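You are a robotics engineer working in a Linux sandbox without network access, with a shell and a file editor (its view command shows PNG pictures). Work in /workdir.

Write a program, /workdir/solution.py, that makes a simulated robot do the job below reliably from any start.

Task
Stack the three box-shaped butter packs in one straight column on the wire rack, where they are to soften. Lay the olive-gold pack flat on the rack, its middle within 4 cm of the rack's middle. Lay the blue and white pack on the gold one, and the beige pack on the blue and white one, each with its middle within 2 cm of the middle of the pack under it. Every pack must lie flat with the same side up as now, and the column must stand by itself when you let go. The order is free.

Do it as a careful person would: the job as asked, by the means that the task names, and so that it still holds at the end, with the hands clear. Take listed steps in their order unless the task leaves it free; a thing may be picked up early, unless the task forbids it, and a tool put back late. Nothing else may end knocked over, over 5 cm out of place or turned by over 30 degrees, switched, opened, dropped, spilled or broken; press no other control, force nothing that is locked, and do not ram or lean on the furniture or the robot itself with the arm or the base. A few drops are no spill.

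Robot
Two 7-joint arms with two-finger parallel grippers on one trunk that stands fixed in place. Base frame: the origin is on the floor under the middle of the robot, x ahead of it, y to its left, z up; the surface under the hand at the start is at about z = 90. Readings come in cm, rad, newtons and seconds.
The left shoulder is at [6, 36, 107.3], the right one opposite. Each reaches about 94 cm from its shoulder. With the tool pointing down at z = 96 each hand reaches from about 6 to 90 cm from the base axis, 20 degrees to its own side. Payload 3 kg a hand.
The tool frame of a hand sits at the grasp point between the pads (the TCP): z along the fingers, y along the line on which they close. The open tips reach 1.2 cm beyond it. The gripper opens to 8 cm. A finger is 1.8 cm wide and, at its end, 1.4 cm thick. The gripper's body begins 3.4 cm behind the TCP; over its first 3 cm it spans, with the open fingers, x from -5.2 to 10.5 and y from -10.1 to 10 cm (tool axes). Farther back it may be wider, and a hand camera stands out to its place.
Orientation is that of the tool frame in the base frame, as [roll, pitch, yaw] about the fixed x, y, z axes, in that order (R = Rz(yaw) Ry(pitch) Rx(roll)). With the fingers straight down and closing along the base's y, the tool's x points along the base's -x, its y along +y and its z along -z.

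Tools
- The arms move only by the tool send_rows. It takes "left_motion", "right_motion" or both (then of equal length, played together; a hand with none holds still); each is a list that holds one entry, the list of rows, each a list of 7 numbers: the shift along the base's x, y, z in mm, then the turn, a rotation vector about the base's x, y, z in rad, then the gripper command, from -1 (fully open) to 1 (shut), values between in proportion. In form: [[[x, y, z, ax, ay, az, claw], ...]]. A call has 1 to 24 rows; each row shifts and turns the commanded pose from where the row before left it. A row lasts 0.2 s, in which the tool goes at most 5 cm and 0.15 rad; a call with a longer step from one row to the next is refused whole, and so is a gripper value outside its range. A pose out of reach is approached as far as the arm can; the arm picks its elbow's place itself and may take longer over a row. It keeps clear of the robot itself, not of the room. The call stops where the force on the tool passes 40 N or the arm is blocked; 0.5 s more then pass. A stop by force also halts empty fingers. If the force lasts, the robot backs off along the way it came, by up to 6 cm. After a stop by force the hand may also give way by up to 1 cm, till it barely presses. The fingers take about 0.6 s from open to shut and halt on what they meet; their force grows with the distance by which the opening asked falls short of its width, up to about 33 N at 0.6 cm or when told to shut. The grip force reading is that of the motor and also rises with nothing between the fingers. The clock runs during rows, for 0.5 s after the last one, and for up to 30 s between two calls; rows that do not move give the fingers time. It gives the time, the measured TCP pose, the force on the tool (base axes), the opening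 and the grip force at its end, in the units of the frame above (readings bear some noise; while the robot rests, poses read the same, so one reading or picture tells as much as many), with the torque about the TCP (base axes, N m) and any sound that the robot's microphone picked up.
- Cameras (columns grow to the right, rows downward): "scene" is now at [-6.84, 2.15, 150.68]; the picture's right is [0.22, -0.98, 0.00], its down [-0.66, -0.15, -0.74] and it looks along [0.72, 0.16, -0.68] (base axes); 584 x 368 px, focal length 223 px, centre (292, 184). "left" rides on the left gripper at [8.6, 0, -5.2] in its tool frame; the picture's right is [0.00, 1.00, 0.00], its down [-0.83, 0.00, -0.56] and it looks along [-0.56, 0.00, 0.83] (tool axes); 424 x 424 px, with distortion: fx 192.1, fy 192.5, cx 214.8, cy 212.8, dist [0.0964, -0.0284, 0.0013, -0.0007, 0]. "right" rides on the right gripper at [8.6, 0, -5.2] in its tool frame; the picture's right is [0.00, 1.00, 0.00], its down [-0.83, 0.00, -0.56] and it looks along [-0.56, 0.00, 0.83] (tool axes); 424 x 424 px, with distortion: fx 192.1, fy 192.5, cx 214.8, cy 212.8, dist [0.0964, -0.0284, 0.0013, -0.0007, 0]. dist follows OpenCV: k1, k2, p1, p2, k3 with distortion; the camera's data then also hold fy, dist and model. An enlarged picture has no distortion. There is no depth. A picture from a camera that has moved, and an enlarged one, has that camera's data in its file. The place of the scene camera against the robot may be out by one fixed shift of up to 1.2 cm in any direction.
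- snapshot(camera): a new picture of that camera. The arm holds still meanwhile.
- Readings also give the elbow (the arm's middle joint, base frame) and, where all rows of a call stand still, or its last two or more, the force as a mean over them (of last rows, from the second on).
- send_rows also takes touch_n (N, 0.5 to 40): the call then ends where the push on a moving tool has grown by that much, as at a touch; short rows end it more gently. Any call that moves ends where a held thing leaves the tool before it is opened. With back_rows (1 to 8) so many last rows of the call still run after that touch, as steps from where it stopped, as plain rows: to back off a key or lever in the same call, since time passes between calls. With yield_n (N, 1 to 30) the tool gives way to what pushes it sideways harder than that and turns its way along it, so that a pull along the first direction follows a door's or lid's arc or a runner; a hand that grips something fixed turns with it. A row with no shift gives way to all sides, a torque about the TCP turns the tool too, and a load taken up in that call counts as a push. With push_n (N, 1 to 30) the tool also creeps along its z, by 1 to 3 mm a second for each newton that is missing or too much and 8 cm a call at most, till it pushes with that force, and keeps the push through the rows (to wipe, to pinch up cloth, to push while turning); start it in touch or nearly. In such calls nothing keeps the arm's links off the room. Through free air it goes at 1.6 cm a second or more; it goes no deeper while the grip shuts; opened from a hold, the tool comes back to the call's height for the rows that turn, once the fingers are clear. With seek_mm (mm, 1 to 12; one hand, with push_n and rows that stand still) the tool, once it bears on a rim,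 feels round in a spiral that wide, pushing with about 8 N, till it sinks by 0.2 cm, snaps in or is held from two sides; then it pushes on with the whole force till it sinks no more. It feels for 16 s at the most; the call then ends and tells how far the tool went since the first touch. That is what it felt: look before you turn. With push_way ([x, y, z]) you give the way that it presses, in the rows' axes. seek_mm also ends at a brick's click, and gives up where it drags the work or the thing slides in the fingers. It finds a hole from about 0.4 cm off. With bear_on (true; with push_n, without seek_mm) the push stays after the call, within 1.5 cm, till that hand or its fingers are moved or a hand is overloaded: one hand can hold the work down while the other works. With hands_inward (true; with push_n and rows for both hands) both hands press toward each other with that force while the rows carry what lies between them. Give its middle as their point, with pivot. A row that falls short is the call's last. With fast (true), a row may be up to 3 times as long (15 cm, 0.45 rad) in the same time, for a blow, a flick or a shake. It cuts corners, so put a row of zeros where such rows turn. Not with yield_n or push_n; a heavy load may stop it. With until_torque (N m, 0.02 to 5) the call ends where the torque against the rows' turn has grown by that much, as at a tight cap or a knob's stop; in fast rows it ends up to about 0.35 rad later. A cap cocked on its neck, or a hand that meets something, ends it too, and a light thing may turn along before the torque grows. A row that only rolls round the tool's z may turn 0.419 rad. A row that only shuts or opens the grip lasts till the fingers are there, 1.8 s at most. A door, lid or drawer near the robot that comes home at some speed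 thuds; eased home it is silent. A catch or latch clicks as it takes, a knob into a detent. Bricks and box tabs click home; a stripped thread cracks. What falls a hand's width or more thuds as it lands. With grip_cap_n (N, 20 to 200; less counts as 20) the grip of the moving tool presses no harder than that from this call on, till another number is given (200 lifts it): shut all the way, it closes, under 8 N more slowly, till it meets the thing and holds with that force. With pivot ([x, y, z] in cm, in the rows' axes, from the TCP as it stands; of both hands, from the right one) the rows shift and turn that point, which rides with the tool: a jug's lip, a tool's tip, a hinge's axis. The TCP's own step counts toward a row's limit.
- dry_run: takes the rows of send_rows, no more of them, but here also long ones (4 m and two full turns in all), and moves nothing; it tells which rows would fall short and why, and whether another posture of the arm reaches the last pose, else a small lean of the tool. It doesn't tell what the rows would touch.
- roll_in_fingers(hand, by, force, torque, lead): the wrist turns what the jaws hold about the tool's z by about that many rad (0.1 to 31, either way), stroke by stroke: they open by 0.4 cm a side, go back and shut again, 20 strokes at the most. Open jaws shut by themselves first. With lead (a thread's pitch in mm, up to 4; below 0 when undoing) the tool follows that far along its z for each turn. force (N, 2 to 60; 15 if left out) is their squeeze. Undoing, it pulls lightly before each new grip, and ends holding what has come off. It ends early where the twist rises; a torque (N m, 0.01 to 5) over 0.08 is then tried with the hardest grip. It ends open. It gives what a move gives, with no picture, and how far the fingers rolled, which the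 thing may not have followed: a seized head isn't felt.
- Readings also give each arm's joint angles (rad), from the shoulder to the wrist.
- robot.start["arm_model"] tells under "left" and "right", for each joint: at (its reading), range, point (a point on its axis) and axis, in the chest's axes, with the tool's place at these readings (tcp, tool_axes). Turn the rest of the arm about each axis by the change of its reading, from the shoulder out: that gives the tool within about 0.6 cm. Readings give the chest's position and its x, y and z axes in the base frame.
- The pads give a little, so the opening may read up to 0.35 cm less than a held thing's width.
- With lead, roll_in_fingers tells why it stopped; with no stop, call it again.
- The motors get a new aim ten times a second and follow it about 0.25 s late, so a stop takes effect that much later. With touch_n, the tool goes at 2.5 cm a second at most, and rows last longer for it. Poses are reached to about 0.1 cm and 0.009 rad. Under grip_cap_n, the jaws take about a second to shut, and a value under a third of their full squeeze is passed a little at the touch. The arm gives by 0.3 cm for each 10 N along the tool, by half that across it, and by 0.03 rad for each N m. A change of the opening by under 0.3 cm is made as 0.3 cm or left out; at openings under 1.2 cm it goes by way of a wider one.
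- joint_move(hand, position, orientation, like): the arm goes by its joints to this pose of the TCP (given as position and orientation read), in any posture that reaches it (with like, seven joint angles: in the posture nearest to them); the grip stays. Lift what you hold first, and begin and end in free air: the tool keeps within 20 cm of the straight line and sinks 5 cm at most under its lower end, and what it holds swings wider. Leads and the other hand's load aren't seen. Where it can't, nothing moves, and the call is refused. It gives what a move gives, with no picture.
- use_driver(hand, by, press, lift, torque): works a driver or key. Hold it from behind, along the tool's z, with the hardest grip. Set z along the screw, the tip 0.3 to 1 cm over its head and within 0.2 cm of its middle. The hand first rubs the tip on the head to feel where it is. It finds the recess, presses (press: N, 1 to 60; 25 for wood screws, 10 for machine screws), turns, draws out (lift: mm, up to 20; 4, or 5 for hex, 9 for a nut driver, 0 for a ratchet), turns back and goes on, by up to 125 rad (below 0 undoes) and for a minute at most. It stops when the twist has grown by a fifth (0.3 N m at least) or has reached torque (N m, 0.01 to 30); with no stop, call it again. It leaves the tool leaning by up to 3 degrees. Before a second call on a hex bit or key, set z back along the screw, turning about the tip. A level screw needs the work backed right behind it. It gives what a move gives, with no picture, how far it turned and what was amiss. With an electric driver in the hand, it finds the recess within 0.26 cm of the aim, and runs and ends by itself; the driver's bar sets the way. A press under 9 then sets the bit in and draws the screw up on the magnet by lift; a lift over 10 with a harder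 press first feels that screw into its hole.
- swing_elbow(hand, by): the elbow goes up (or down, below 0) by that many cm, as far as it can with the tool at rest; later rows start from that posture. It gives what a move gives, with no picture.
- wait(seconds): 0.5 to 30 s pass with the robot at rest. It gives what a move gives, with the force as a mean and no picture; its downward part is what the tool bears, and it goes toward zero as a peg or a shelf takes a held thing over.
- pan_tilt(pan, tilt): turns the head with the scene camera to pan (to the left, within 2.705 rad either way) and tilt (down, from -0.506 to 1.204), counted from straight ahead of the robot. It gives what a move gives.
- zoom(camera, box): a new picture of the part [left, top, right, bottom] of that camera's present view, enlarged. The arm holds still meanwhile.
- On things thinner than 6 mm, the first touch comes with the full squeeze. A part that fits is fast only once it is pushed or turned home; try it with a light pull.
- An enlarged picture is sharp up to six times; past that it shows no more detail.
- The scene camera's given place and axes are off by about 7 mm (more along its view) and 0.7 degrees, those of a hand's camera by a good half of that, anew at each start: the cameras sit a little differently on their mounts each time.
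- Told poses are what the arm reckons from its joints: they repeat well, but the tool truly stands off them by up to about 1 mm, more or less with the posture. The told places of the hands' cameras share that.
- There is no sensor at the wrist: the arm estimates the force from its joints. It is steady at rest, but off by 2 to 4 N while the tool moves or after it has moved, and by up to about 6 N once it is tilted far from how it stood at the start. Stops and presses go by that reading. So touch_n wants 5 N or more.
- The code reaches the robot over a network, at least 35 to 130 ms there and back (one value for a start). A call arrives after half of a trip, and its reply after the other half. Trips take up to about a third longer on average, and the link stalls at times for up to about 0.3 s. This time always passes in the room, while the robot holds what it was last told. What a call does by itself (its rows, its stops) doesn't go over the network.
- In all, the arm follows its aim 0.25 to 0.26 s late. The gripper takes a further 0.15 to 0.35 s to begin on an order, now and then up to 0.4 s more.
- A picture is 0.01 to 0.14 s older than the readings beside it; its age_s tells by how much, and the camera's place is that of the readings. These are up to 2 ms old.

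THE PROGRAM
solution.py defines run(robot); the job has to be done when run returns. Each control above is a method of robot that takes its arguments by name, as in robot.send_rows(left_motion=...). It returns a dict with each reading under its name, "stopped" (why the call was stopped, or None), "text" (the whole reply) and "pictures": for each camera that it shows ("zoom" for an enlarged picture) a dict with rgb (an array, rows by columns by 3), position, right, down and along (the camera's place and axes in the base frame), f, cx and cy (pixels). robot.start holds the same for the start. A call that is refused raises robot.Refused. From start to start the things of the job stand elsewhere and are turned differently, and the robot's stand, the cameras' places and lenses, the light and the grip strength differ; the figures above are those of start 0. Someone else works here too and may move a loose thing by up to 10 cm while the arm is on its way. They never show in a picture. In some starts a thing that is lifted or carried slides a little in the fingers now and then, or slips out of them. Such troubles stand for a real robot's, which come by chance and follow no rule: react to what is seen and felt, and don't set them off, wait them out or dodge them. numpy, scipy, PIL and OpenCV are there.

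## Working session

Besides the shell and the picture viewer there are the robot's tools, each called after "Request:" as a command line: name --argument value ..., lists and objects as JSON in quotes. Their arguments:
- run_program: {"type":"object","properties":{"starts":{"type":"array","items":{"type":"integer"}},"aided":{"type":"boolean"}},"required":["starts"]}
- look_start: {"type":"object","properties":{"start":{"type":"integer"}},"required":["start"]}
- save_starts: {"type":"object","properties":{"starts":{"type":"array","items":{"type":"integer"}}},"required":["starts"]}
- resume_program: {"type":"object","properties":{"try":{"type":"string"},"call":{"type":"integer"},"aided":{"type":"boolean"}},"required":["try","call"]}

Start 0 reads:
clock: 0.0
left_position: [55.01, 21.71, 120.98]
left_orientation: [3.142, 0.0, -3.142]
left_ft_force: [0.0, 0.0, 0.0]
left_moment: [0.0, 0.0, 0.0]
left_opening: 7.99
left_grip_force: 0.1
left_joint angles: [0.187, -0.164, 0.089, 1.897, 0.014, 1.407, 0.272]
left_elbow: [8.78, 34.72, 139.81]
right_position: [61.72, -29.33, 114.32]
right_orientation: [3.142, 0.0, -3.141]
right_ft_force: [0.0, 0.0, 0.0]
right_moment: [0.0, 0.0, 0.0]
right_opening: 7.99
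right_grip_force: 0.1
right_joint angles: [0.082, 0.0, 0.037, 1.881, 0.0, 1.26, 0.119]
right_elbow: [14.19, -34.99, 138.92]
chest position: [0.02, -0.02, 107.3]
chest axes: [[1.0, -0.0002, 0.0], [0.0002, 1.0, 0.0], [0.0, 0.0, 1.0]]
head pan, tilt: [0.222, 0.744]
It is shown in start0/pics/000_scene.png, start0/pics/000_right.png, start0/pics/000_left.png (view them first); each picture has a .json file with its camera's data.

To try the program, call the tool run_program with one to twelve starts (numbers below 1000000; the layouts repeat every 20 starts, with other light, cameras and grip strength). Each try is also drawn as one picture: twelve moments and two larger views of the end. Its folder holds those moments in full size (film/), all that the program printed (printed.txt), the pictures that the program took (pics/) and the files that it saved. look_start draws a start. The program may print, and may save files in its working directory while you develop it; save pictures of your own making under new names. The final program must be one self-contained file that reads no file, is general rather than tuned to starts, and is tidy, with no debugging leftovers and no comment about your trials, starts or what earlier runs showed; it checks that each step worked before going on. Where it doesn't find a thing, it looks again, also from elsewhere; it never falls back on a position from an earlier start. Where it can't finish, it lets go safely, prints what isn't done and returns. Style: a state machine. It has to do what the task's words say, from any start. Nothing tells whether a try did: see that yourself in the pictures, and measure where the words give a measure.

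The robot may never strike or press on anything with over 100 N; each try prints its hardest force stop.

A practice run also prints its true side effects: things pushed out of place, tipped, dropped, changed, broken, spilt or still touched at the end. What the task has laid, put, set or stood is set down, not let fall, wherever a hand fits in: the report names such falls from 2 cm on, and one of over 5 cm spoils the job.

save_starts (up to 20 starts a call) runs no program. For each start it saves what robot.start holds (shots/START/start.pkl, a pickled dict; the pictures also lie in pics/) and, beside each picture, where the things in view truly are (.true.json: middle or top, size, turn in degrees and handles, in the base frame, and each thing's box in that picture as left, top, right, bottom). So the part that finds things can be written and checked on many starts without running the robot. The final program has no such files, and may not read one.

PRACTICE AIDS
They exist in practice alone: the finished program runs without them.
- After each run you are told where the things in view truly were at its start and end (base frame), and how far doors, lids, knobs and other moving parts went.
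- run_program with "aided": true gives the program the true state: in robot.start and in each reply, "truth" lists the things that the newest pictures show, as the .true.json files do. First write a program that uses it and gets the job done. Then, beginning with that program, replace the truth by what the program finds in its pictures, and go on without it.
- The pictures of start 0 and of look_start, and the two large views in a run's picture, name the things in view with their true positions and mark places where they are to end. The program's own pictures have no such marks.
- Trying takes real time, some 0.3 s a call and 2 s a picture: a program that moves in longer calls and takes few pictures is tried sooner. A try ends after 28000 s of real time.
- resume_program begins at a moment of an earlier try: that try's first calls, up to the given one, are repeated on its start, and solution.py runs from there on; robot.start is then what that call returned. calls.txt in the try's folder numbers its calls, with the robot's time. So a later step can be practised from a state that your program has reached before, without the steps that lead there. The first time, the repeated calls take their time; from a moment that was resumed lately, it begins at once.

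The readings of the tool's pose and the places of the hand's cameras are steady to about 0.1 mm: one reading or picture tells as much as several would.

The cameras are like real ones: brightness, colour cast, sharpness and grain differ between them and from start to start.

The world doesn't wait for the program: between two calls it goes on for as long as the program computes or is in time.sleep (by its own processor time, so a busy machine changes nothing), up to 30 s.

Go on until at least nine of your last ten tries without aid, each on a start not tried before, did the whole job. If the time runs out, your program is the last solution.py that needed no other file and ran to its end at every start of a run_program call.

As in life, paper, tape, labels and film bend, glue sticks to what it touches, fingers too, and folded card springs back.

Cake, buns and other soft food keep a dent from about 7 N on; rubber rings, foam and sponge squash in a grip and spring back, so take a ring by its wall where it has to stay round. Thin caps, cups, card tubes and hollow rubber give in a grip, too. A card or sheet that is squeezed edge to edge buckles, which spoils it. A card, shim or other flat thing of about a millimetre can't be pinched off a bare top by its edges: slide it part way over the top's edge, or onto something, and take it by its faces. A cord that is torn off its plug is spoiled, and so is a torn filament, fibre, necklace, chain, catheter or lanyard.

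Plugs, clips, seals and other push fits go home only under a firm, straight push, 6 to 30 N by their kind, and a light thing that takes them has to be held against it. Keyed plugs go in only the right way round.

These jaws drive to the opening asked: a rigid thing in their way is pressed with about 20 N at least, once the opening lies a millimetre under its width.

```bash
cd /workdir; ls -laR . | head -50; cat start0/pics/*.json; python3 -V; nproc; free -g
```

```text
.:
total 16
drwxr-xr-x  4 agent agent 4096 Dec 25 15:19 .
drwxr-xr-x 22 root  root  4096 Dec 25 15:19 ..
drwxr-xr-x  2 agent agent 4096 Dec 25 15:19 pics
drwxr-xr-x  3 agent agent 4096 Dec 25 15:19 start0

./pics:
total 8
drwxr-xr-x 2 agent agent 4096 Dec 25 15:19 .
drwxr-xr-x 4 agent agent 4096 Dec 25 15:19 ..

./start0:
total 12
drwxr-xr-x 3 agent agent 4096 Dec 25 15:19 .
drwxr-xr-x 4 agent agent 4096 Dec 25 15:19 ..
drwxr-xr-x 2 agent agent 4096 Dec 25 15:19 pics

./start0/pics:
total 884
drwxr-xr-x 2 agent agent   4096 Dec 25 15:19 .
drwxr-xr-x 3 agent agent   4096 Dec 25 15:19 ..
-rw-r--r-- 1 agent agent    272 Jan  1  1970 000_left.json
-rw-r--r-- 1 agent agent 292445 Jan  1  1970 000_left.png
-rw-r--r-- 1 agent agent    273 Jan  1  1970 000_right.json
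-rw-r--r-- 1 agent agent 216388 Jan  1  1970 000_right.png
-rw-r--r-- 1 agent agent    194 Jan  1  1970 000_scene.json
-rw-r--r-- 1 agent agent 371071 Jan  1  1970 000_scene.png
{"position": [46.41, 21.7, 126.36], "right": [-0.0009, 1.0, 0.0017], "down": [0.8264, -0.0002, 0.5632], "along": [0.5632, 0.0019, -0.8264], "f": 192.1, "cx": 214.8, "cy": 212.8, "fy": 192.5, "dist": [0.0964, -0.0284, 0.0013, -0.0007, 0], "model": "radial", "age_s": 0.037}{"position": [53.05, -29.32, 119.42], "right": [-0.0012, 1.0, 0.0012], "down": [0.8259, 0.0004, 0.5639], "along": [0.5639, 0.0016, -0.8259], "f": 192.1, "cx": 214.8, "cy": 212.8, "fy": 192.5, "dist": [0.0964, -0.0284, 0.0013, -0.0007, 0], "model": "radial", "age_s": 0.041}{"position": [-6.84, 2.15, 150.68], "right": [0.2191, -0.9757, 0.0], "down": [-0.6605, -0.1483, -0.736], "along": [0.7182, 0.1612, -0.6769], "f": 223.4, "cx": 292.0, "cy": 184.0, "age_s": 0.033}Python 3.13.15
2
               total        used        free      shared  buff/cache   available
Mem:               3           0           3           0           0           3
Swap:              0           0           0
```

View /workdir/start0/pics/000_scene.png

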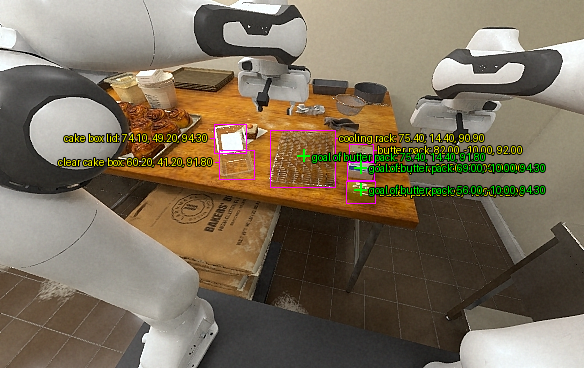

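View /workdir/start0/pics/000_right.png

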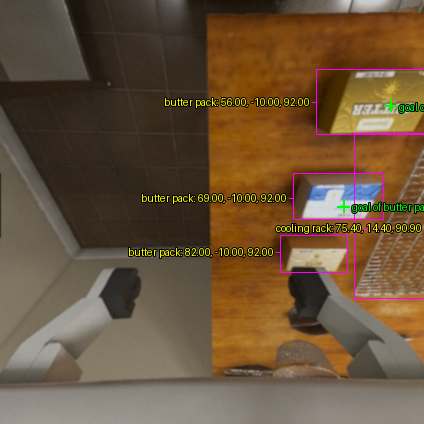

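View /workdir/start0/pics/000_left.png

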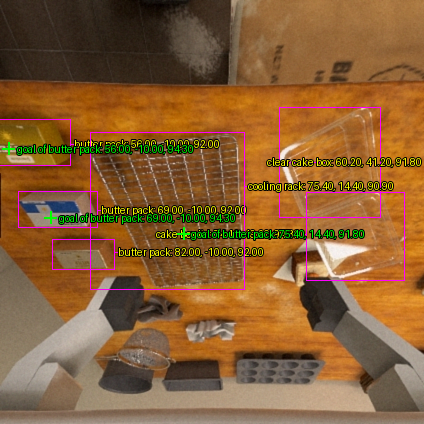

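Request:
save_starts --starts '[0,1,2,3,4,5,6,7,8,9,10,11,12,13,14,15,16,17,18,19]'

```text
shots/0: start.pkl, pics/000_scene.true.json, pics/000_right.true.json, pics/000_left.true.json
shots/1: start.pkl, pics/000_scene.true.json, pics/000_right.true.json, pics/000_left.true.json
shots/2: start.pkl, pics/000_scene.true.json, pics/000_right.true.json, pics/000_left.true.json
shots/3: start.pkl, pics/000_scene.true.json, pics/000_right.true.json, pics/000_left.true.json
shots/4: start.pkl, pics/000_scene.true.json, pics/000_right.true.json, pics/000_left.true.json
shots/5: start.pkl, pics/000_scene.true.json, pics/000_right.true.json, pics/000_left.true.json
shots/6: start.pkl, pics/000_scene.true.json, pics/000_right.true.json, pics/000_left.true.json
shots/7: start.pkl, pics/000_scene.true.json, pics/000_right.true.json, pics/000_left.true.json
shots/8: start.pkl, pics/000_scene.true.json, pics/000_right.true.json, pics/000_left.true.json
shots/9: start.pkl, pics/000_scene.true.json, pics/000_right.true.json, pics/000_left.true.json
shots/10: start.pkl, pics/000_scene.true.json, pics/000_right.true.json, pics/000_left.true.json
shots/11: start.pkl, pics/000_scene.true.json, pics/000_right.true.json, pics/000_left.true.json
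shots/12: start.pkl, pics/000_scene.true.json, pics/000_right.true.json, pics/000_left.true.json
shots/13: start.pkl, pics/000_scene.true.json, pics/000_right.true.json, pics/000_left.true.json
shots/14: start.pkl, pics/000_scene.true.json, pics/000_right.true.json, pics/000_left.true.json
shots/15: start.pkl, pics/000_scene.true.json, pics/000_right.true.json, pics/000_left.true.json
shots/16: start.pkl, pics/000_scene.true.json, pics/000_right.true.json, pics/000_left.true.json
shots/17: start.pkl, pics/000_scene.true.json, pics/000_right.true.json, pics/000_left.true.json
shots/18: start.pkl, pics/000_scene.true.json, pics/000_right.true.json, pics/000_left.true.json
shots/19: start.pkl, pics/000_scene.true.json, pics/000_right.true.json, pics/000_left.true.json
```

```bash
cd /workdir; ls shots/0 shots/0/pics; cat shots/0/pics/*true.json; python3 -c "
import pickle
d=pickle.load(open('shots/0/start.pkl','rb'))
for k,v in d.items():
    if k=='pictures':
        for c,p in v.items(): print(c,{a:(b if a!='rgb' else b.shape) for a,b in p.items()})
    else: print(repr(k),v)
"; pip list 2>/dev/null
```

```text
shots/0:
pics
start.pkl

shots/0/pics:
000_left.json
000_left.png
000_left.true.json
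000_right.json
000_right.png
000_right.true.json
000_scene.json
000_scene.png
000_scene.true.json
{"time_s": 0.0, "things": [{"name": "butter pack", "centre": [56.0, -10.0, 92.0], "size": [10.0, 6.2, 4.0], "yaw": -90.0, "tilt": 0, "foot_top_z": [90.0, 94.0], "box": [-1, 119, 70, 165]}, {"name": "cooling rack", "top": [75.4, 14.4, 91.8], "size": [38.0, 24.0], "yaw": 7.0}, {"name": "butter pack", "centre": [69.0, -10.0, 92.0], "size": [10.0, 6.2, 4.0], "yaw": -90.0, "tilt": 0, "foot_top_z": [90.0, 94.0], "box": [18, 191, 97, 227]}, {"name": "butter pack", "centre": [82.0, -10.0, 92.0], "size": [10.0, 6.2, 4.0], "yaw": -90.0, "tilt": 0, "foot_top_z": [90.0, 94.0], "box": [52, 239, 114, 269]}, {"name": "clear cake box", "centre": [60.2, 41.2, 91.8], "size": [12.8, 15.2, 3.6], "yaw": -60.0, "tilt": 0, "foot_top_z": [90.0, 93.6], "box": [279, 107, 380, 217]}, {"name": "cooling rack", "centre": [75.4, 14.4, 90.9], "size": [40.0, 26.0, 1.8], "yaw": 7.0, "tilt": 0, "foot_top_z": [90.0, 91.8], "box": [90, 132, 244, 289]}, {"name": "cake box lid", "centre": [74.1, 49.2, 94.3], "handles": [[80.1, 52.6, 98.3]], "moves": "turns", "axis": [-0.5, 0.87, 0.0], "pivot": [67.1, 45.1, 93.6], "now": 162.0, "shut_open": [0.0, 162.0], "box": [306, 192, 404, 280]}]}{"time_s": 0.0, "things": [{"name": "butter pack", "centre": [56.0, -10.0, 92.0], "size": [10.0, 6.2, 4.0], "yaw": -90.0, "tilt": 0, "foot_top_z": [90.0, 94.0], "box": [316, 69, 430, 134]}, {"name": "cooling rack", "top": [75.4, 14.4, 91.8], "size": [38.0, 24.0], "yaw": 7.0}, {"name": "butter pack", "centre": [69.0, -10.0, 92.0], "size": [10.0, 6.2, 4.0], "yaw": -90.0, "tilt": 0, "foot_top_z": [90.0, 94.0], "box": [293, 173, 383, 219]}, {"name": "butter pack", "centre": [82.0, -10.0, 92.0], "size": [10.0, 6.2, 4.0], "yaw": -90.0, "tilt":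 0, "foot_top_z": [90.0, 94.0], "box": [280, 235, 347, 272]}, {"name": "clear cake box", "centre": [60.2, 41.2, 91.8], "size": [12.8, 15.2, 3.6], "yaw": -60.0, "tilt": 0, "foot_top_z": [90.0, 93.6]}, {"name": "cooling rack", "centre": [75.4, 14.4, 90.9], "size": [40.0, 26.0, 1.8], "yaw": 7.0, "tilt": 0, "foot_top_z": [90.0, 91.8], "box": [354, 133, 430, 298]}, {"name": "cake box lid", "centre": [74.1, 49.2, 94.3], "handles": [[80.1, 52.6, 98.3]], "moves": "turns", "axis": [-0.5, 0.87, 0.0], "pivot": [67.1, 45.1, 93.6], "now": 162.0, "shut_open": [0.0, 162.0]}]}{"time_s": 0.0, "things": [{"name": "butter pack", "centre": [56.0, -10.0, 92.0], "size": [10.0, 6.2, 4.0], "yaw": -90.0, "tilt": 0, "foot_top_z": [90.0, 94.0], "box": [346, 181, 375, 203]}, {"name": "cooling rack", "top": [75.4, 14.4, 91.8], "size": [38.0, 24.0], "yaw": 7.0}, {"name": "butter pack", "centre": [69.0, -10.0, 92.0], "size": [10.0, 6.2, 4.0], "yaw": -90.0, "tilt": 0, "foot_top_z": [90.0, 94.0], "box": [347, 161, 374, 180]}, {"name": "butter pack", "centre": [82.0, -10.0, 92.0], "size": [10.0, 6.2, 4.0], "yaw": -90.0, "tilt": 0, "foot_top_z": [90.0, 94.0], "box": [349, 144, 373, 162]}, {"name": "clear cake box", "centre": [60.2, 41.2, 91.8], "size": [12.8, 15.2, 3.6], "yaw": -60.0, "tilt": 0, "foot_top_z": [90.0, 93.6], "box": [219, 150, 254, 179]}, {"name": "cooling rack", "centre": [75.4, 14.4, 90.9], "size": [40.0, 26.0, 1.8], "yaw": 7.0, "tilt": 0, "foot_top_z": [90.0, 91.8], "box": [270, 130, 335, 187]}, {"name": "cake box lid", "centre": [74.1, 49.2, 94.3], "handles": [[80.1, 52.6, 98.3]], "moves": "turns", "axis": [-0.5, 0.87, 0.0], "pivot": [67.1, 45.1, 93.6], "now": 162.0, "shut_open": [0.0, 162.0], "box": [214, 124, 246, 153]}]}'stopped' None
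'text' clock: 0.0
left_position: [55.01, 21.71, 120.98]
left_orientation: [3.142, 0.0, -3.142]
left_ft_force: [0.0, 0.0, 0.0]
left_moment: [0.0, 0.0, 0.0]
left_opening: 7.99
left_grip_force: 0.1
left_joint angles: [0.187, -0.164, 0.089, 1.897, 0.014, 1.407, 0.272]
left_elbow: [8.78, 34.72, 139.81]
right_position: [61.72, -29.33, 114.32]
right_orientation: [3.142, 0.0, -3.141]
right_ft_force: [0.0, 0.0, 0.0]
right_moment: [0.0, 0.0, 0.0]
right_opening: 7.99
right_grip_force: 0.1
right_joint angles: [0.082, 0.0, 0.037, 1.881, 0.0, 1.26, 0.119]
right_elbow: [14.19, -34.99, 138.92]
chest position: [0.02, -0.02, 107.3]
chest axes: [[1.0, -0.0002, 0.0], [0.0002, 1.0, 0.0], [0.0, 0.0, 1.0]]
head pan, tilt: [0.222, 0.744]
'clock' 0.0
'left_position' [55.01, 21.71, 120.98]
'left_orientation' [3.142, 0.0, -3.142]
'left_ft_force' [0.0, 0.0, 0.0]
'left_moment' [0.0, 0.0, 0.0]
'left_opening' 7.99
'left_grip_force' 0.1
'left_joint angles' [0.187, -0.164, 0.089, 1.897, 0.014, 1.407, 0.272]
'left_elbow' [8.78, 34.72, 139.81]
'right_position' [61.72, -29.33, 114.32]
'right_orientation' [3.142, 0.0, -3.141]
'right_ft_force' [0.0, 0.0, 0.0]
'right_moment' [0.0, 0.0, 0.0]
'right_opening' 7.99
'right_grip_force' 0.1
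'right_joint angles' [0.082, 0.0, 0.037, 1.881, 0.0, 1.26, 0.119]
'right_elbow' [14.19, -34.99, 138.92]
'chest position' [0.02, -0.02, 107.3]
'chest axes' [[1.0, -0.0002, 0.0], [0.0002, 1.0, 0.0], [0.0, 0.0, 1.0]]
'head pan, tilt' [0.222, 0.744]
scene {'position': array([ -6.84,   2.15, 150.68]), 'right': array([ 0.2191, -0.9757,  0.    ]), 'down': array([-0.6605, -0.1483, -0.736 ]), 'along': array([ 0.7182,  0.1612, -0.6769]), 'f': 223.4, 'cx': 292.0, 'cy': 184.0, 'age_s': 0.033, 'rgb': (368, 584, 3)}
right {'position': array([ 53.05, -29.32, 119.42]), 'right': array([-0.0012,  1.    ,  0.0012]), 'down': array([8.259e-01, 4.000e-04, 5.639e-01]), 'along': array([ 0.5639,  0.0016, -0.8259]), 'f': 192.1, 'cx': 214.8, 'cy': 212.8, 'fy': 192.5, 'dist': array([ 0.0964, -0.0284,  0.0013, -0.0007,  0.    ]), 'model': 'radial', 'age_s': 0.041, 'rgb': (424, 424, 3)}
left {'position': array([ 46.41,  21.7 , 126.36]), 'right': array([-9.0e-04,  1.0e+00,  1.7e-03]), 'down': array([ 8.264e-01, -2.000e-04,  5.632e-01]), 'along': array([ 0.5632,  0.0019, -0.8264]), 'f': 192.1, 'cx': 214.8, 'cy': 212.8, 'fy': 192.5, 'dist': array([ 0.0964, -0.0284,  0.0013, -0.0007,  0.    ]), 'model': 'radial', 'age_s': 0.037, 'rgb': (424, 424, 3)}
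'arm_model' {'left': {'at': [0.18692, -0.16319, 0.08849, 1.89735, 0.01431, 1.40743, 0.27245], 'range': [[-2.86234, 2.86234], [-1.72788, 1.72788], [-2.86234, 2.86234], [0.10472, 3.03687], [-2.86234, 2.86234], [-0.57596, 3.12414], [-3.64774, 2.07694]], 'point': [[6.0, 36.0, 0.0], [6.0, 36.0, 0.0], [0.95, 36.95, 31.18], [8.79, 34.73, 32.52], [46.55, 24.08, 34.39], [46.55, 24.08, 34.39], [55.02, 21.73, 23.68]], 'axis': [[0.0, 0.0, -1.0], [0.1858, 0.9826, 0.0], [0.1597, -0.0302, -0.9867], [0.2707, 0.9626, 0.0144], [-0.9504, 0.2648, 0.1632], [0.2685, 0.9633, 0.0003], [0.0004, -0.0004, 1.0]], 'slides': [False, False, False, False, False, False, False], 'tcp': [55.01, 21.73, 13.68], 'tool_axes': [[-1.0, -0.0006, 0.0004], [-0.0006, 1.0, 0.0004], [-0.0004, 0.0004, -1.0]]}, 'right': {'at': [0.08221, -0.0007, 0.03718, 1.88216, 0.0, 1.25978, 0.11868], 'range': [[-2.86234, 2.86234], [-1.72788, 1.72788], [-2.86234, 2.86234], [0.10472, 3.03687], [-2.86234, 2.86234], [-0.57596, 3.12414], [-3.64774, 2.07694]], 'point': [[6.0, -36.0, 0.0], [6.0, -36.0, 0.0], [5.98, -36.0, 31.6], [14.17, -35.02, 31.61], [52.98, -30.37, 27.72], [52.98, -30.37, 27.72], [61.72, -29.32, 17.03]], 'axis': [[0.0, 0.0, 1.0], [-0.0822, 0.9966, 0.0], [-0.0007, -0.0001, 1.0], [-0.1191, 0.9929, 0.0], [0.9454, 0.1134, -0.3056], [-0.1191, 0.9929, 0.0], [0.0005, 0.0001, -1.0]], 'slides': [False, False, False, False, False, False, False], 'tcp': [61.72, -29.32, 7.03], 'tool_axes': [[-1.0, -0.0007, -0.0005], [-0.0007, 1.0, 0.0001], [0.0005, 0.0001, -1.0]]}}
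```

```bash
cd /workdir; mkdir -p dev; cat > dev/summ.py <<'E'
import pickle,json,numpy as np,cv2
ims={c:[] for c in ['scene','left','right']}
for s in range(20):
    d=pickle.load(open(f'shots/{s}/start.pkl','rb'))
    th={}
    for c in ims:
        for t in json.load(open(f'shots/{s}/pics/000_{c}.true.json'))['things']:
            k=(t['name'],tuple(t.get('centre',t.get('top'))))
            th[k]=t
        im=d['pictures'][c]['rgb'][:,:,::-1].copy()
        cv2.putText(im,str(s),(5,25),0,0.9,(0,255,0),2)
        ims[c].append(im)
    print('---',s,d['left_position'],d['right_position'],d['left_orientation'],d['right_orientation'],d['head pan, tilt'],d['chest position'],d['pictures']['scene']['position'],d['pictures']['scene']['f'],d['pictures']['left']['f'])
    for k,t in th.items():
        if 'top' in t: continue
        print('   ',t['name'],t.get('centre'),t.get('size'),t.get('yaw'),t.get('foot_top_z'))
for c,l in ims.items():
    for j in range(0,20,10):
        n=3 if c=='scene' else 4
        ll=l[j:j+10]+[np.zeros_like(l[0])]*2
        cv2.imwrite(f'dev/m_{c}_{j}.png',np.vstack([np.hstack(ll[i:i+n]) for i in range(0,12,n)]))
E
python3 dev/summ.py
```

```text
--- 0 [55.01, 21.71, 120.98] [61.72, -29.33, 114.32] [3.142, 0.0, -3.142] [3.142, 0.0, -3.141] [0.222, 0.744] [0.02, -0.02, 107.3] [ -6.84   2.15 150.68] 223.4 192.1
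    butter pack [56.0, -10.0, 92.0] [10.0, 6.2, 4.0] -90.0 [90.0, 94.0]
    butter pack [69.0, -10.0, 92.0] [10.0, 6.2, 4.0] -90.0 [90.0, 94.0]
    butter pack [82.0, -10.0, 92.0] [10.0, 6.2, 4.0] -90.0 [90.0, 94.0]
    clear cake box [60.2, 41.2, 91.8] [12.8, 15.2, 3.6] -60.0 [90.0, 93.6]
    cooling rack [75.4, 14.4, 90.9] [40.0, 26.0, 1.8] 7.0 [90.0, 91.8]
    cake box lid [74.1, 49.2, 94.3] None None None
--- 1 [57.87, 14.88, 116.47] [60.28, -33.48, 111.94] [3.141, 0.0, -3.142] [3.141, 0.0, -3.141] [0.387, 0.99] [-0.01, 0.01, 107.31] [ -8.86   3.07 148.46] 243.7 192.1
    butter pack [51.0, -10.0, 92.0] [10.0, 6.2, 4.0] -90.0 [90.0, 94.0]
    butter pack [64.0, -10.0, 92.0] [10.0, 6.2, 4.0] -90.0 [90.0, 94.0]
    butter pack [77.0, -10.0, 92.0] [10.0, 6.2, 4.0] -90.0 [90.0, 94.0]
    cooling rack [60.2, 13.3, 90.9] [40.0, 26.0, 1.8] 3.0 [90.0, 91.8]
    clear cake box [55.2, 41.2, 91.8] [12.8, 15.2, 3.6] -60.0 [90.0, 93.6]
    cake box lid [69.1, 49.2, 94.3] None None None
--- 2 [61.45, 28.54, 115.67] [60.46, -30.57, 121.12] [-3.141, 0.002, -3.141] [-3.141, -0.001, -3.14] [0.325, 0.845] [-0.01, -0.01, 107.3] [ -7.7    2.92 149.73] 231.5 192.1
    butter pack [51.0, -5.0, 92.0] [10.0, 6.2, 4.0] -90.0 [90.0, 94.0]
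    butter pack [64.0, -5.0, 92.0] [10.0, 6.2, 4.0] -90.0 [90.0, 94.0]
    butter pack [77.0, -5.0, 92.0] [10.0, 6.2, 4.0] -90.0 [90.0, 94.0]
    cooling rack [71.1, 18.9, 90.9] [40.0, 26.0, 1.8] -176.0 [90.0, 91.8]
    clear cake box [55.2, 46.2, 91.8] [12.8, 15.2, 3.6] -60.0 [90.0, 93.6]
    cake box lid [69.0, 54.2, 94.3] None None None
    pumpkin cake [82.3, 50.3, 92.5] None None None
    paper square [83.2, 52.1, 90.1] None None None
--- 3 [61.61, 19.38, 112.97] [51.67, -25.39, 119.8] [3.142, 0.002, 3.14] [-3.141, 0.0, 3.14] [0.079, 0.717] [0.01, 0.02, 107.31] [ -6.49   0.78 150.93] 286.0 192.1
    butter pack [46.0, -10.0, 92.0] [10.0, 6.2, 4.0] -90.0 [90.0, 94.0]
    butter pack [59.0, -10.0, 92.0] [10.0, 6.2, 4.0] -90.0 [90.0, 94.0]
    butter pack [72.0, -10.0, 92.0] [10.0, 6.2, 4.0] -90.0 [90.0, 94.0]
    cooling rack [63.6, 11.0, 90.9] [40.0, 26.0, 1.8] 5.0 [90.0, 91.8]
    clear cake box [50.2, 41.2, 91.8] [12.8, 15.2, 3.6] -60.0 [90.0, 93.6]
    cake box lid [64.1, 49.2, 94.3] None None None
    pumpkin cake [77.3, 45.3, 92.5] None None None
    paper square [78.3, 47.0, 90.1] None None None
--- 4 [56.78, 20.87, 114.68] [50.55, -25.19, 115.01] [-3.142, 0.0, 3.142] [-3.14, 0.0, 3.138] [0.19, 0.689] [-0.0, -0.01, 107.3] [ -6.49   1.9  151.22] 235.0 192.1
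    butter pack [51.0, -10.0, 92.0] [10.0, 6.2, 4.0] -90.0 [90.0, 94.0]
    butter pack [64.0, -10.0, 92.0] [10.0, 6.2, 4.0] -90.0 [90.0, 94.0]
    butter pack [77.0, -10.0, 92.0] [10.0, 6.2, 4.0] -90.0 [90.0, 94.0]
    cooling rack [74.4, 15.5, 90.9] [40.0, 26.0, 1.8] -175.0 [90.0, 91.8]
    clear cake box [55.2, 41.2, 91.8] [12.8, 15.2, 3.6] -60.0 [90.0, 93.6]
    cake box lid [69.1, 49.2, 94.3] None None None
    pumpkin cake [82.3, 45.3, 92.5] None None None
    paper square [83.3, 47.0, 90.1] None None None
--- 5 [57.3, 18.27, 119.69] [47.78, -22.58, 116.04] [-3.141, 0.0, 3.141] [-3.141, 0.0, -3.14] [0.182, 0.691] [0.01, 0.01, 107.31] [ -6.48   1.82 151.21] 219.9 192.1
    butter pack [51.0, -10.0, 92.0] [10.0, 6.2, 4.0] -90.0 [90.0, 94.0]
    butter pack [64.0, -10.0, 92.0] [10.0, 6.2, 4.0] -90.0 [90.0, 94.0]
    butter pack [77.0, -10.0, 92.0] [10.0, 6.2, 4.0] -90.0 [90.0, 94.0]
    cooling rack [69.7, 13.8, 90.9] [40.0, 26.0, 1.8] 173.0 [90.0, 91.8]
    clear cake box [55.2, 41.2, 91.8] [12.8, 15.2, 3.6] -60.0 [90.0, 93.6]
    cake box lid [69.1, 49.2, 94.3] None None None
--- 6 [61.72, 31.45, 116.3] [58.98, -20.58, 117.96] [3.142, 0.0, 3.141] [-3.141, 0.0, -3.142] [0.215, 0.635] [0.0, -0.0, 107.3] [ -6.29   2.22 151.77] 284.6 192.1
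    butter pack [51.0, -5.0, 92.0] [10.0, 6.2, 4.0] -90.0 [90.0, 94.0]
    butter pack [64.0, -5.0, 92.0] [10.0, 6.2, 4.0] -90.0 [90.0, 94.0]
    butter pack [77.0, -5.0, 92.0] [10.0, 6.2, 4.0] -90.0 [90.0, 94.0]
    cooling rack [66.0, 16.8, 90.9] [40.0, 26.0, 1.8] 3.0 [90.0, 91.8]
    clear cake box [55.2, 46.2, 91.8] [12.8, 15.2, 3.6] -60.0 [90.0, 93.6]
    cake box lid [69.1, 54.2, 94.3] None None None
    pumpkin cake [82.3, 50.3, 92.5] None None None
    paper square [83.3, 52.0, 90.1] None None None
--- 7 [62.73, 24.51, 117.86] [45.85, -23.65, 111.85] [-3.141, 0.0, 3.142] [-3.141, 0.0, -3.14] [0.223, 0.677] [-0.01, -0.01, 107.3] [ -6.5    2.26 151.35] 282.2 192.1
    butter pack [56.0, -5.0, 92.0] [10.0, 6.2, 4.0] -90.0 [90.0, 94.0]
    butter pack [69.0, -5.0, 92.0] [10.0, 6.2, 4.0] -90.0 [90.0, 94.0]
    butter pack [82.0, -5.0, 92.0] [10.0, 6.2, 4.0] -90.0 [90.0, 94.0]
    cooling rack [69.6, 15.6, 90.9] [40.0, 26.0, 1.8] 176.0 [90.0, 91.8]
    clear cake box [60.2, 46.2, 91.8] [12.8, 15.2, 3.6] -60.0 [90.0, 93.6]
    cake box lid [74.1, 54.2, 94.3] None None None
    pumpkin cake [87.3, 50.3, 92.5] None None None
--- 8 [59.46, 17.61, 114.08] [57.56, -31.0, 112.26] [-3.142, 0.002, 3.142] [3.141, 0.0, -3.141] [0.255, 0.661] [-0.0, 0.0, 107.3] [ -6.5    2.58 151.52] 263.9 192.1
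    butter pack [46.0, -5.0, 92.0] [10.0, 6.2, 4.0] -90.0 [90.0, 94.0]
    butter pack [59.0, -5.0, 92.0] [10.0, 6.2, 4.0] -90.0 [90.0, 94.0]
    butter pack [72.0, -5.0, 92.0] [10.0, 6.2, 4.0] -90.0 [90.0, 94.0]
    cooling rack [58.9, 17.9, 90.9] [40.0, 26.0, 1.8] 4.0 [90.0, 91.8]
    clear cake box [50.2, 46.2, 91.8] [12.8, 15.2, 3.6] -60.0 [90.0, 93.6]
    cake box lid [64.0, 54.2, 94.3] None None None
    pumpkin cake [77.3, 50.3, 92.5] None None None
--- 9 [50.34, 17.96, 116.56] [58.61, -31.48, 118.97] [3.142, 0.002, 3.141] [3.142, 0.0, -3.141] [0.356, 0.578] [0.0, 0.02, 107.31] [ -6.47   3.68 152.38] 255.4 192.1
    butter pack [51.0, -10.0, 92.0] [10.0, 6.2, 4.0] -90.0 [90.0, 94.0]
    butter pack [64.0, -10.0, 92.0] [10.0, 6.2, 4.0] -90.0 [90.0, 94.0]
    butter pack [77.0, -10.0, 92.0] [10.0, 6.2, 4.0] -90.0 [90.0, 94.0]
    cooling rack [63.0, 15.6, 90.9] [40.0, 26.0, 1.8] -5.0 [90.0, 91.8]
    clear cake box [55.2, 41.2, 91.8] [12.8, 15.2, 3.6] -60.0 [90.0, 93.6]
    cake box lid [69.0, 49.2, 94.3] None None None
--- 10 [58.81, 18.43, 115.86] [61.24, -31.07, 115.85] [-3.142, 0.0, 3.14] [3.141, 0.0, 3.14] [0.307, 0.62] [-0.01, 0.01, 107.28] [ -6.46   3.15 151.95] 289.4 192.1
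    butter pack [51.0, -10.0, 92.0] [10.0, 6.2, 4.0] -90.0 [90.0, 94.0]
    butter pack [64.0, -10.0, 92.0] [10.0, 6.2, 4.0] -90.0 [90.0, 94.0]
    butter pack [77.0, -10.0, 92.0] [10.0, 6.2, 4.0] -90.0 [90.0, 94.0]
    cooling rack [67.5, 13.6, 90.9] [40.0, 26.0, 1.8] 169.0 [90.0, 91.8]
    clear cake box [55.2, 41.2, 91.8] [12.8, 15.2, 3.6] -60.0 [90.0, 93.6]
    cake box lid [69.1, 49.2, 94.3] None None None
    pumpkin cake [82.3, 45.3, 92.5] None None None
--- 11 [54.78, 16.19, 121.63] [57.01, -24.3, 117.29] [-3.141, 0.0, 3.142] [-3.141, 0.0, -3.142] [0.284, 0.864] [0.0, -0.01, 107.29] [ -7.71   2.53 149.54] 270.6 192.1
    butter pack [51.0, -5.0, 92.0] [10.0, 6.2, 4.0] -90.0 [90.0, 94.0]
    butter pack [64.0, -5.0, 92.0] [10.0, 6.2, 4.0] -90.0 [90.0, 94.0]
    butter pack [77.0, -5.0, 92.0] [10.0, 6.2, 4.0] -90.0 [90.0, 94.0]
    cooling rack [62.6, 17.9, 90.9] [40.0, 26.0, 1.8] 5.0 [90.0, 91.8]
    clear cake box [55.2, 46.2, 91.8] [12.8, 15.2, 3.6] -60.0 [90.0, 93.6]
--- 12 [60.17, 21.16, 112.2] [52.04, -34.75, 120.78] [3.142, 0.0, 3.141] [3.142, -0.002, -3.134] [0.166, 0.784] [0.01, 0.03, 107.31] [ -6.97   1.58 150.29] 299.3 192.1
    butter pack [51.0, -10.0, 92.0] [10.0, 6.2, 4.0] -90.0 [90.0, 94.0]
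    butter pack [64.0, -10.0, 92.0] [10.0, 6.2, 4.0] -90.0 [90.0, 94.0]
    butter pack [77.0, -10.0, 92.0] [10.0, 6.2, 4.0] -90.0 [90.0, 94.0]
    cooling rack [70.9, 15.5, 90.9] [40.0, 26.0, 1.8] -6.0 [90.0, 91.8]
    clear cake box [55.2, 41.2, 91.8] [12.8, 15.2, 3.6] -60.0 [90.0, 93.6]
    cake box lid [69.0, 49.2, 94.3] None None None
    pumpkin cake [82.3, 45.3, 92.5] None None None
    paper square [83.2, 47.1, 90.1] None None None
--- 13 [56.96, 11.0, 113.97] [55.29, -33.47, 112.48] [3.142, 0.0, 3.141] [3.141, 0.0, -3.141] [-0.066, 0.756] [0.0, -0.01, 107.29] [ -6.69  -0.64 150.56] 280.5 192.1
    butter pack [51.0, -15.0, 92.0] [10.0, 6.2, 4.0] -90.0 [90.0, 94.0]
    butter pack [64.0, -15.0, 92.0] [10.0, 6.2, 4.0] -90.0 [90.0, 94.0]
    butter pack [77.0, -15.0, 92.0] [10.0, 6.2, 4.0] -90.0 [90.0, 94.0]
    cooling rack [62.6, 8.0, 90.9] [40.0, 26.0, 1.8] 2.0 [90.0, 91.8]
    clear cake box [55.2, 36.2, 91.8] [12.8, 15.2, 3.6] -60.0 [90.0, 93.6]
    cake box lid [69.1, 44.2, 94.3] None None None
    pumpkin cake [82.3, 40.3, 92.5] None None None
--- 14 [55.84, 28.46, 120.32] [62.22, -24.97, 112.64] [-3.14, -0.002, 3.141] [3.141, 0.0, 3.141] [0.332, 0.738] [-0.0, 0.0, 107.29] [ -7.11   3.21 150.73] 292.2 192.1
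    butter pack [51.0, -5.0, 92.0] [10.0, 6.2, 4.0] -90.0 [90.0, 94.0]
    butter pack [64.0, -5.0, 92.0] [10.0, 6.2, 4.0] -90.0 [90.0, 94.0]
    butter pack [77.0, -5.0, 92.0] [10.0, 6.2, 4.0] -90.0 [90.0, 94.0]
    cooling rack [63.0, 17.6, 90.9] [40.0, 26.0, 1.8] 6.0 [90.0, 91.8]
    clear cake box [55.2, 46.2, 91.8] [12.8, 15.2, 3.6] -60.0 [90.0, 93.6]
    cake box lid [69.1, 54.2, 94.3] None None None
    pumpkin cake [82.3, 50.3, 92.5] None None None
--- 15 [49.72, 13.87, 120.33] [48.56, -26.14, 114.44] [-3.141, 0.0, 3.141] [3.14, 0.0, 3.138] [0.047, 0.564] [0.01, -0.01, 107.29] [ -5.76   0.49 152.53] 257.6 192.1
    butter pack [51.0, -10.0, 92.0] [10.0, 6.2, 4.0] -90.0 [90.0, 94.0]
    butter pack [64.0, -10.0, 92.0] [10.0, 6.2, 4.0] -90.0 [90.0, 94.0]
    butter pack [77.0, -10.0, 92.0] [10.0, 6.2, 4.0] -90.0 [90.0, 94.0]
    cooling rack [71.4, 11.1, 90.9] [40.0, 26.0, 1.8] 2.0 [90.0, 91.8]
    clear cake box [55.2, 41.2, 91.8] [12.8, 15.2, 3.6] -60.0 [90.0, 93.6]
--- 16 [56.68, 22.76, 111.91] [50.9, -30.46, 112.49] [3.141, -0.002, 3.14] [-3.141, 0.0, 3.142] [-0.152, 0.735] [0.0, 0.01, 107.29] [ -6.66  -1.48 150.77] 297.3 192.1
    butter pack [56.0, -10.0, 92.0] [10.0, 6.2, 4.0] -90.0 [90.0, 94.0]
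    butter pack [69.0, -10.0, 92.0] [10.0, 6.2, 4.0] -90.0 [90.0, 94.0]
    butter pack [82.0, -10.0, 92.0] [10.0, 6.2, 4.0] -90.0 [90.0, 94.0]
    clear cake box [60.2, 41.2, 91.8] [12.8, 15.2, 3.6] -60.0 [90.0, 93.6]
    cooling rack [73.6, 12.7, 90.9] [40.0, 26.0, 1.8] -176.0 [90.0, 91.8]
    cake box lid [74.0, 49.2, 94.3] None None None
    pumpkin cake [87.3, 45.3, 92.5] None None None
--- 17 [51.96, 12.89, 116.6] [52.36, -23.78, 115.68] [3.142, 0.0, 3.14] [-3.14, 0.002, -3.14] [0.281, 0.805] [0.0, -0.0, 107.3] [ -7.33   2.62 150.1 ] 295.7 192.1
    butter pack [56.0, -10.0, 92.0] [10.0, 6.2, 4.0] -90.0 [90.0, 94.0]
    butter pack [69.0, -10.0, 92.0] [10.0, 6.2, 4.0] -90.0 [90.0, 94.0]
    butter pack [82.0, -10.0, 92.0] [10.0, 6.2, 4.0] -90.0 [90.0, 94.0]
    cooling rack [74.0, 13.5, 90.9] [40.0, 26.0, 1.8] 7.0 [90.0, 91.8]
    clear cake box [60.2, 41.2, 91.8] [12.8, 15.2, 3.6] -60.0 [90.0, 93.6]
--- 18 [51.48, 20.32, 115.3] [59.34, -30.19, 122.21] [-3.142, 0.0, -3.142] [3.141, 0.0, -3.141] [0.356, 0.702] [-0.01, -0.01, 107.31] [ -7.     3.49 151.11] 274.7 192.1
    butter pack [56.0, -5.0, 92.0] [10.0, 6.2, 4.0] -90.0 [90.0, 94.0]
    butter pack [69.0, -5.0, 92.0] [10.0, 6.2, 4.0] -90.0 [90.0, 94.0]
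    butter pack [82.0, -5.0, 92.0] [10.0, 6.2, 4.0] -90.0 [90.0, 94.0]
    cooling rack [62.2, 21.5, 90.9] [40.0, 26.0, 1.8] 178.0 [90.0, 91.8]
    clear cake box [60.2, 46.2, 91.8] [12.8, 15.2, 3.6] -60.0 [90.0, 93.6]
--- 19 [62.43, 24.94, 118.86] [51.9, -26.77, 121.99] [3.142, 0.0, -3.14] [3.141, 0.0, 3.141] [-0.147, 0.658] [-0.01, -0.0, 107.31] [ -6.27  -1.48 151.54] 244.5 192.1
    butter pack [51.0, -10.0, 92.0] [10.0, 6.2, 4.0] -90.0 [90.0, 94.0]
    butter pack [64.0, -10.0, 92.0] [10.0, 6.2, 4.0] -90.0 [90.0, 94.0]
    butter pack [77.0, -10.0, 92.0] [10.0, 6.2, 4.0] -90.0 [90.0, 94.0]
    cooling rack [66.4, 14.7, 90.9] [40.0, 26.0, 1.8] 0.0 [90.0, 91.8]
    clear cake box [55.2, 41.2, 91.8] [12.8, 15.2, 3.6] -60.0 [90.0, 93.6]
    cake box lid [69.1, 49.2, 94.3] None None None
    pumpkin cake [82.3, 45.3, 92.5] None None None
    paper square [83.3, 47.0, 90.1] None None None
```

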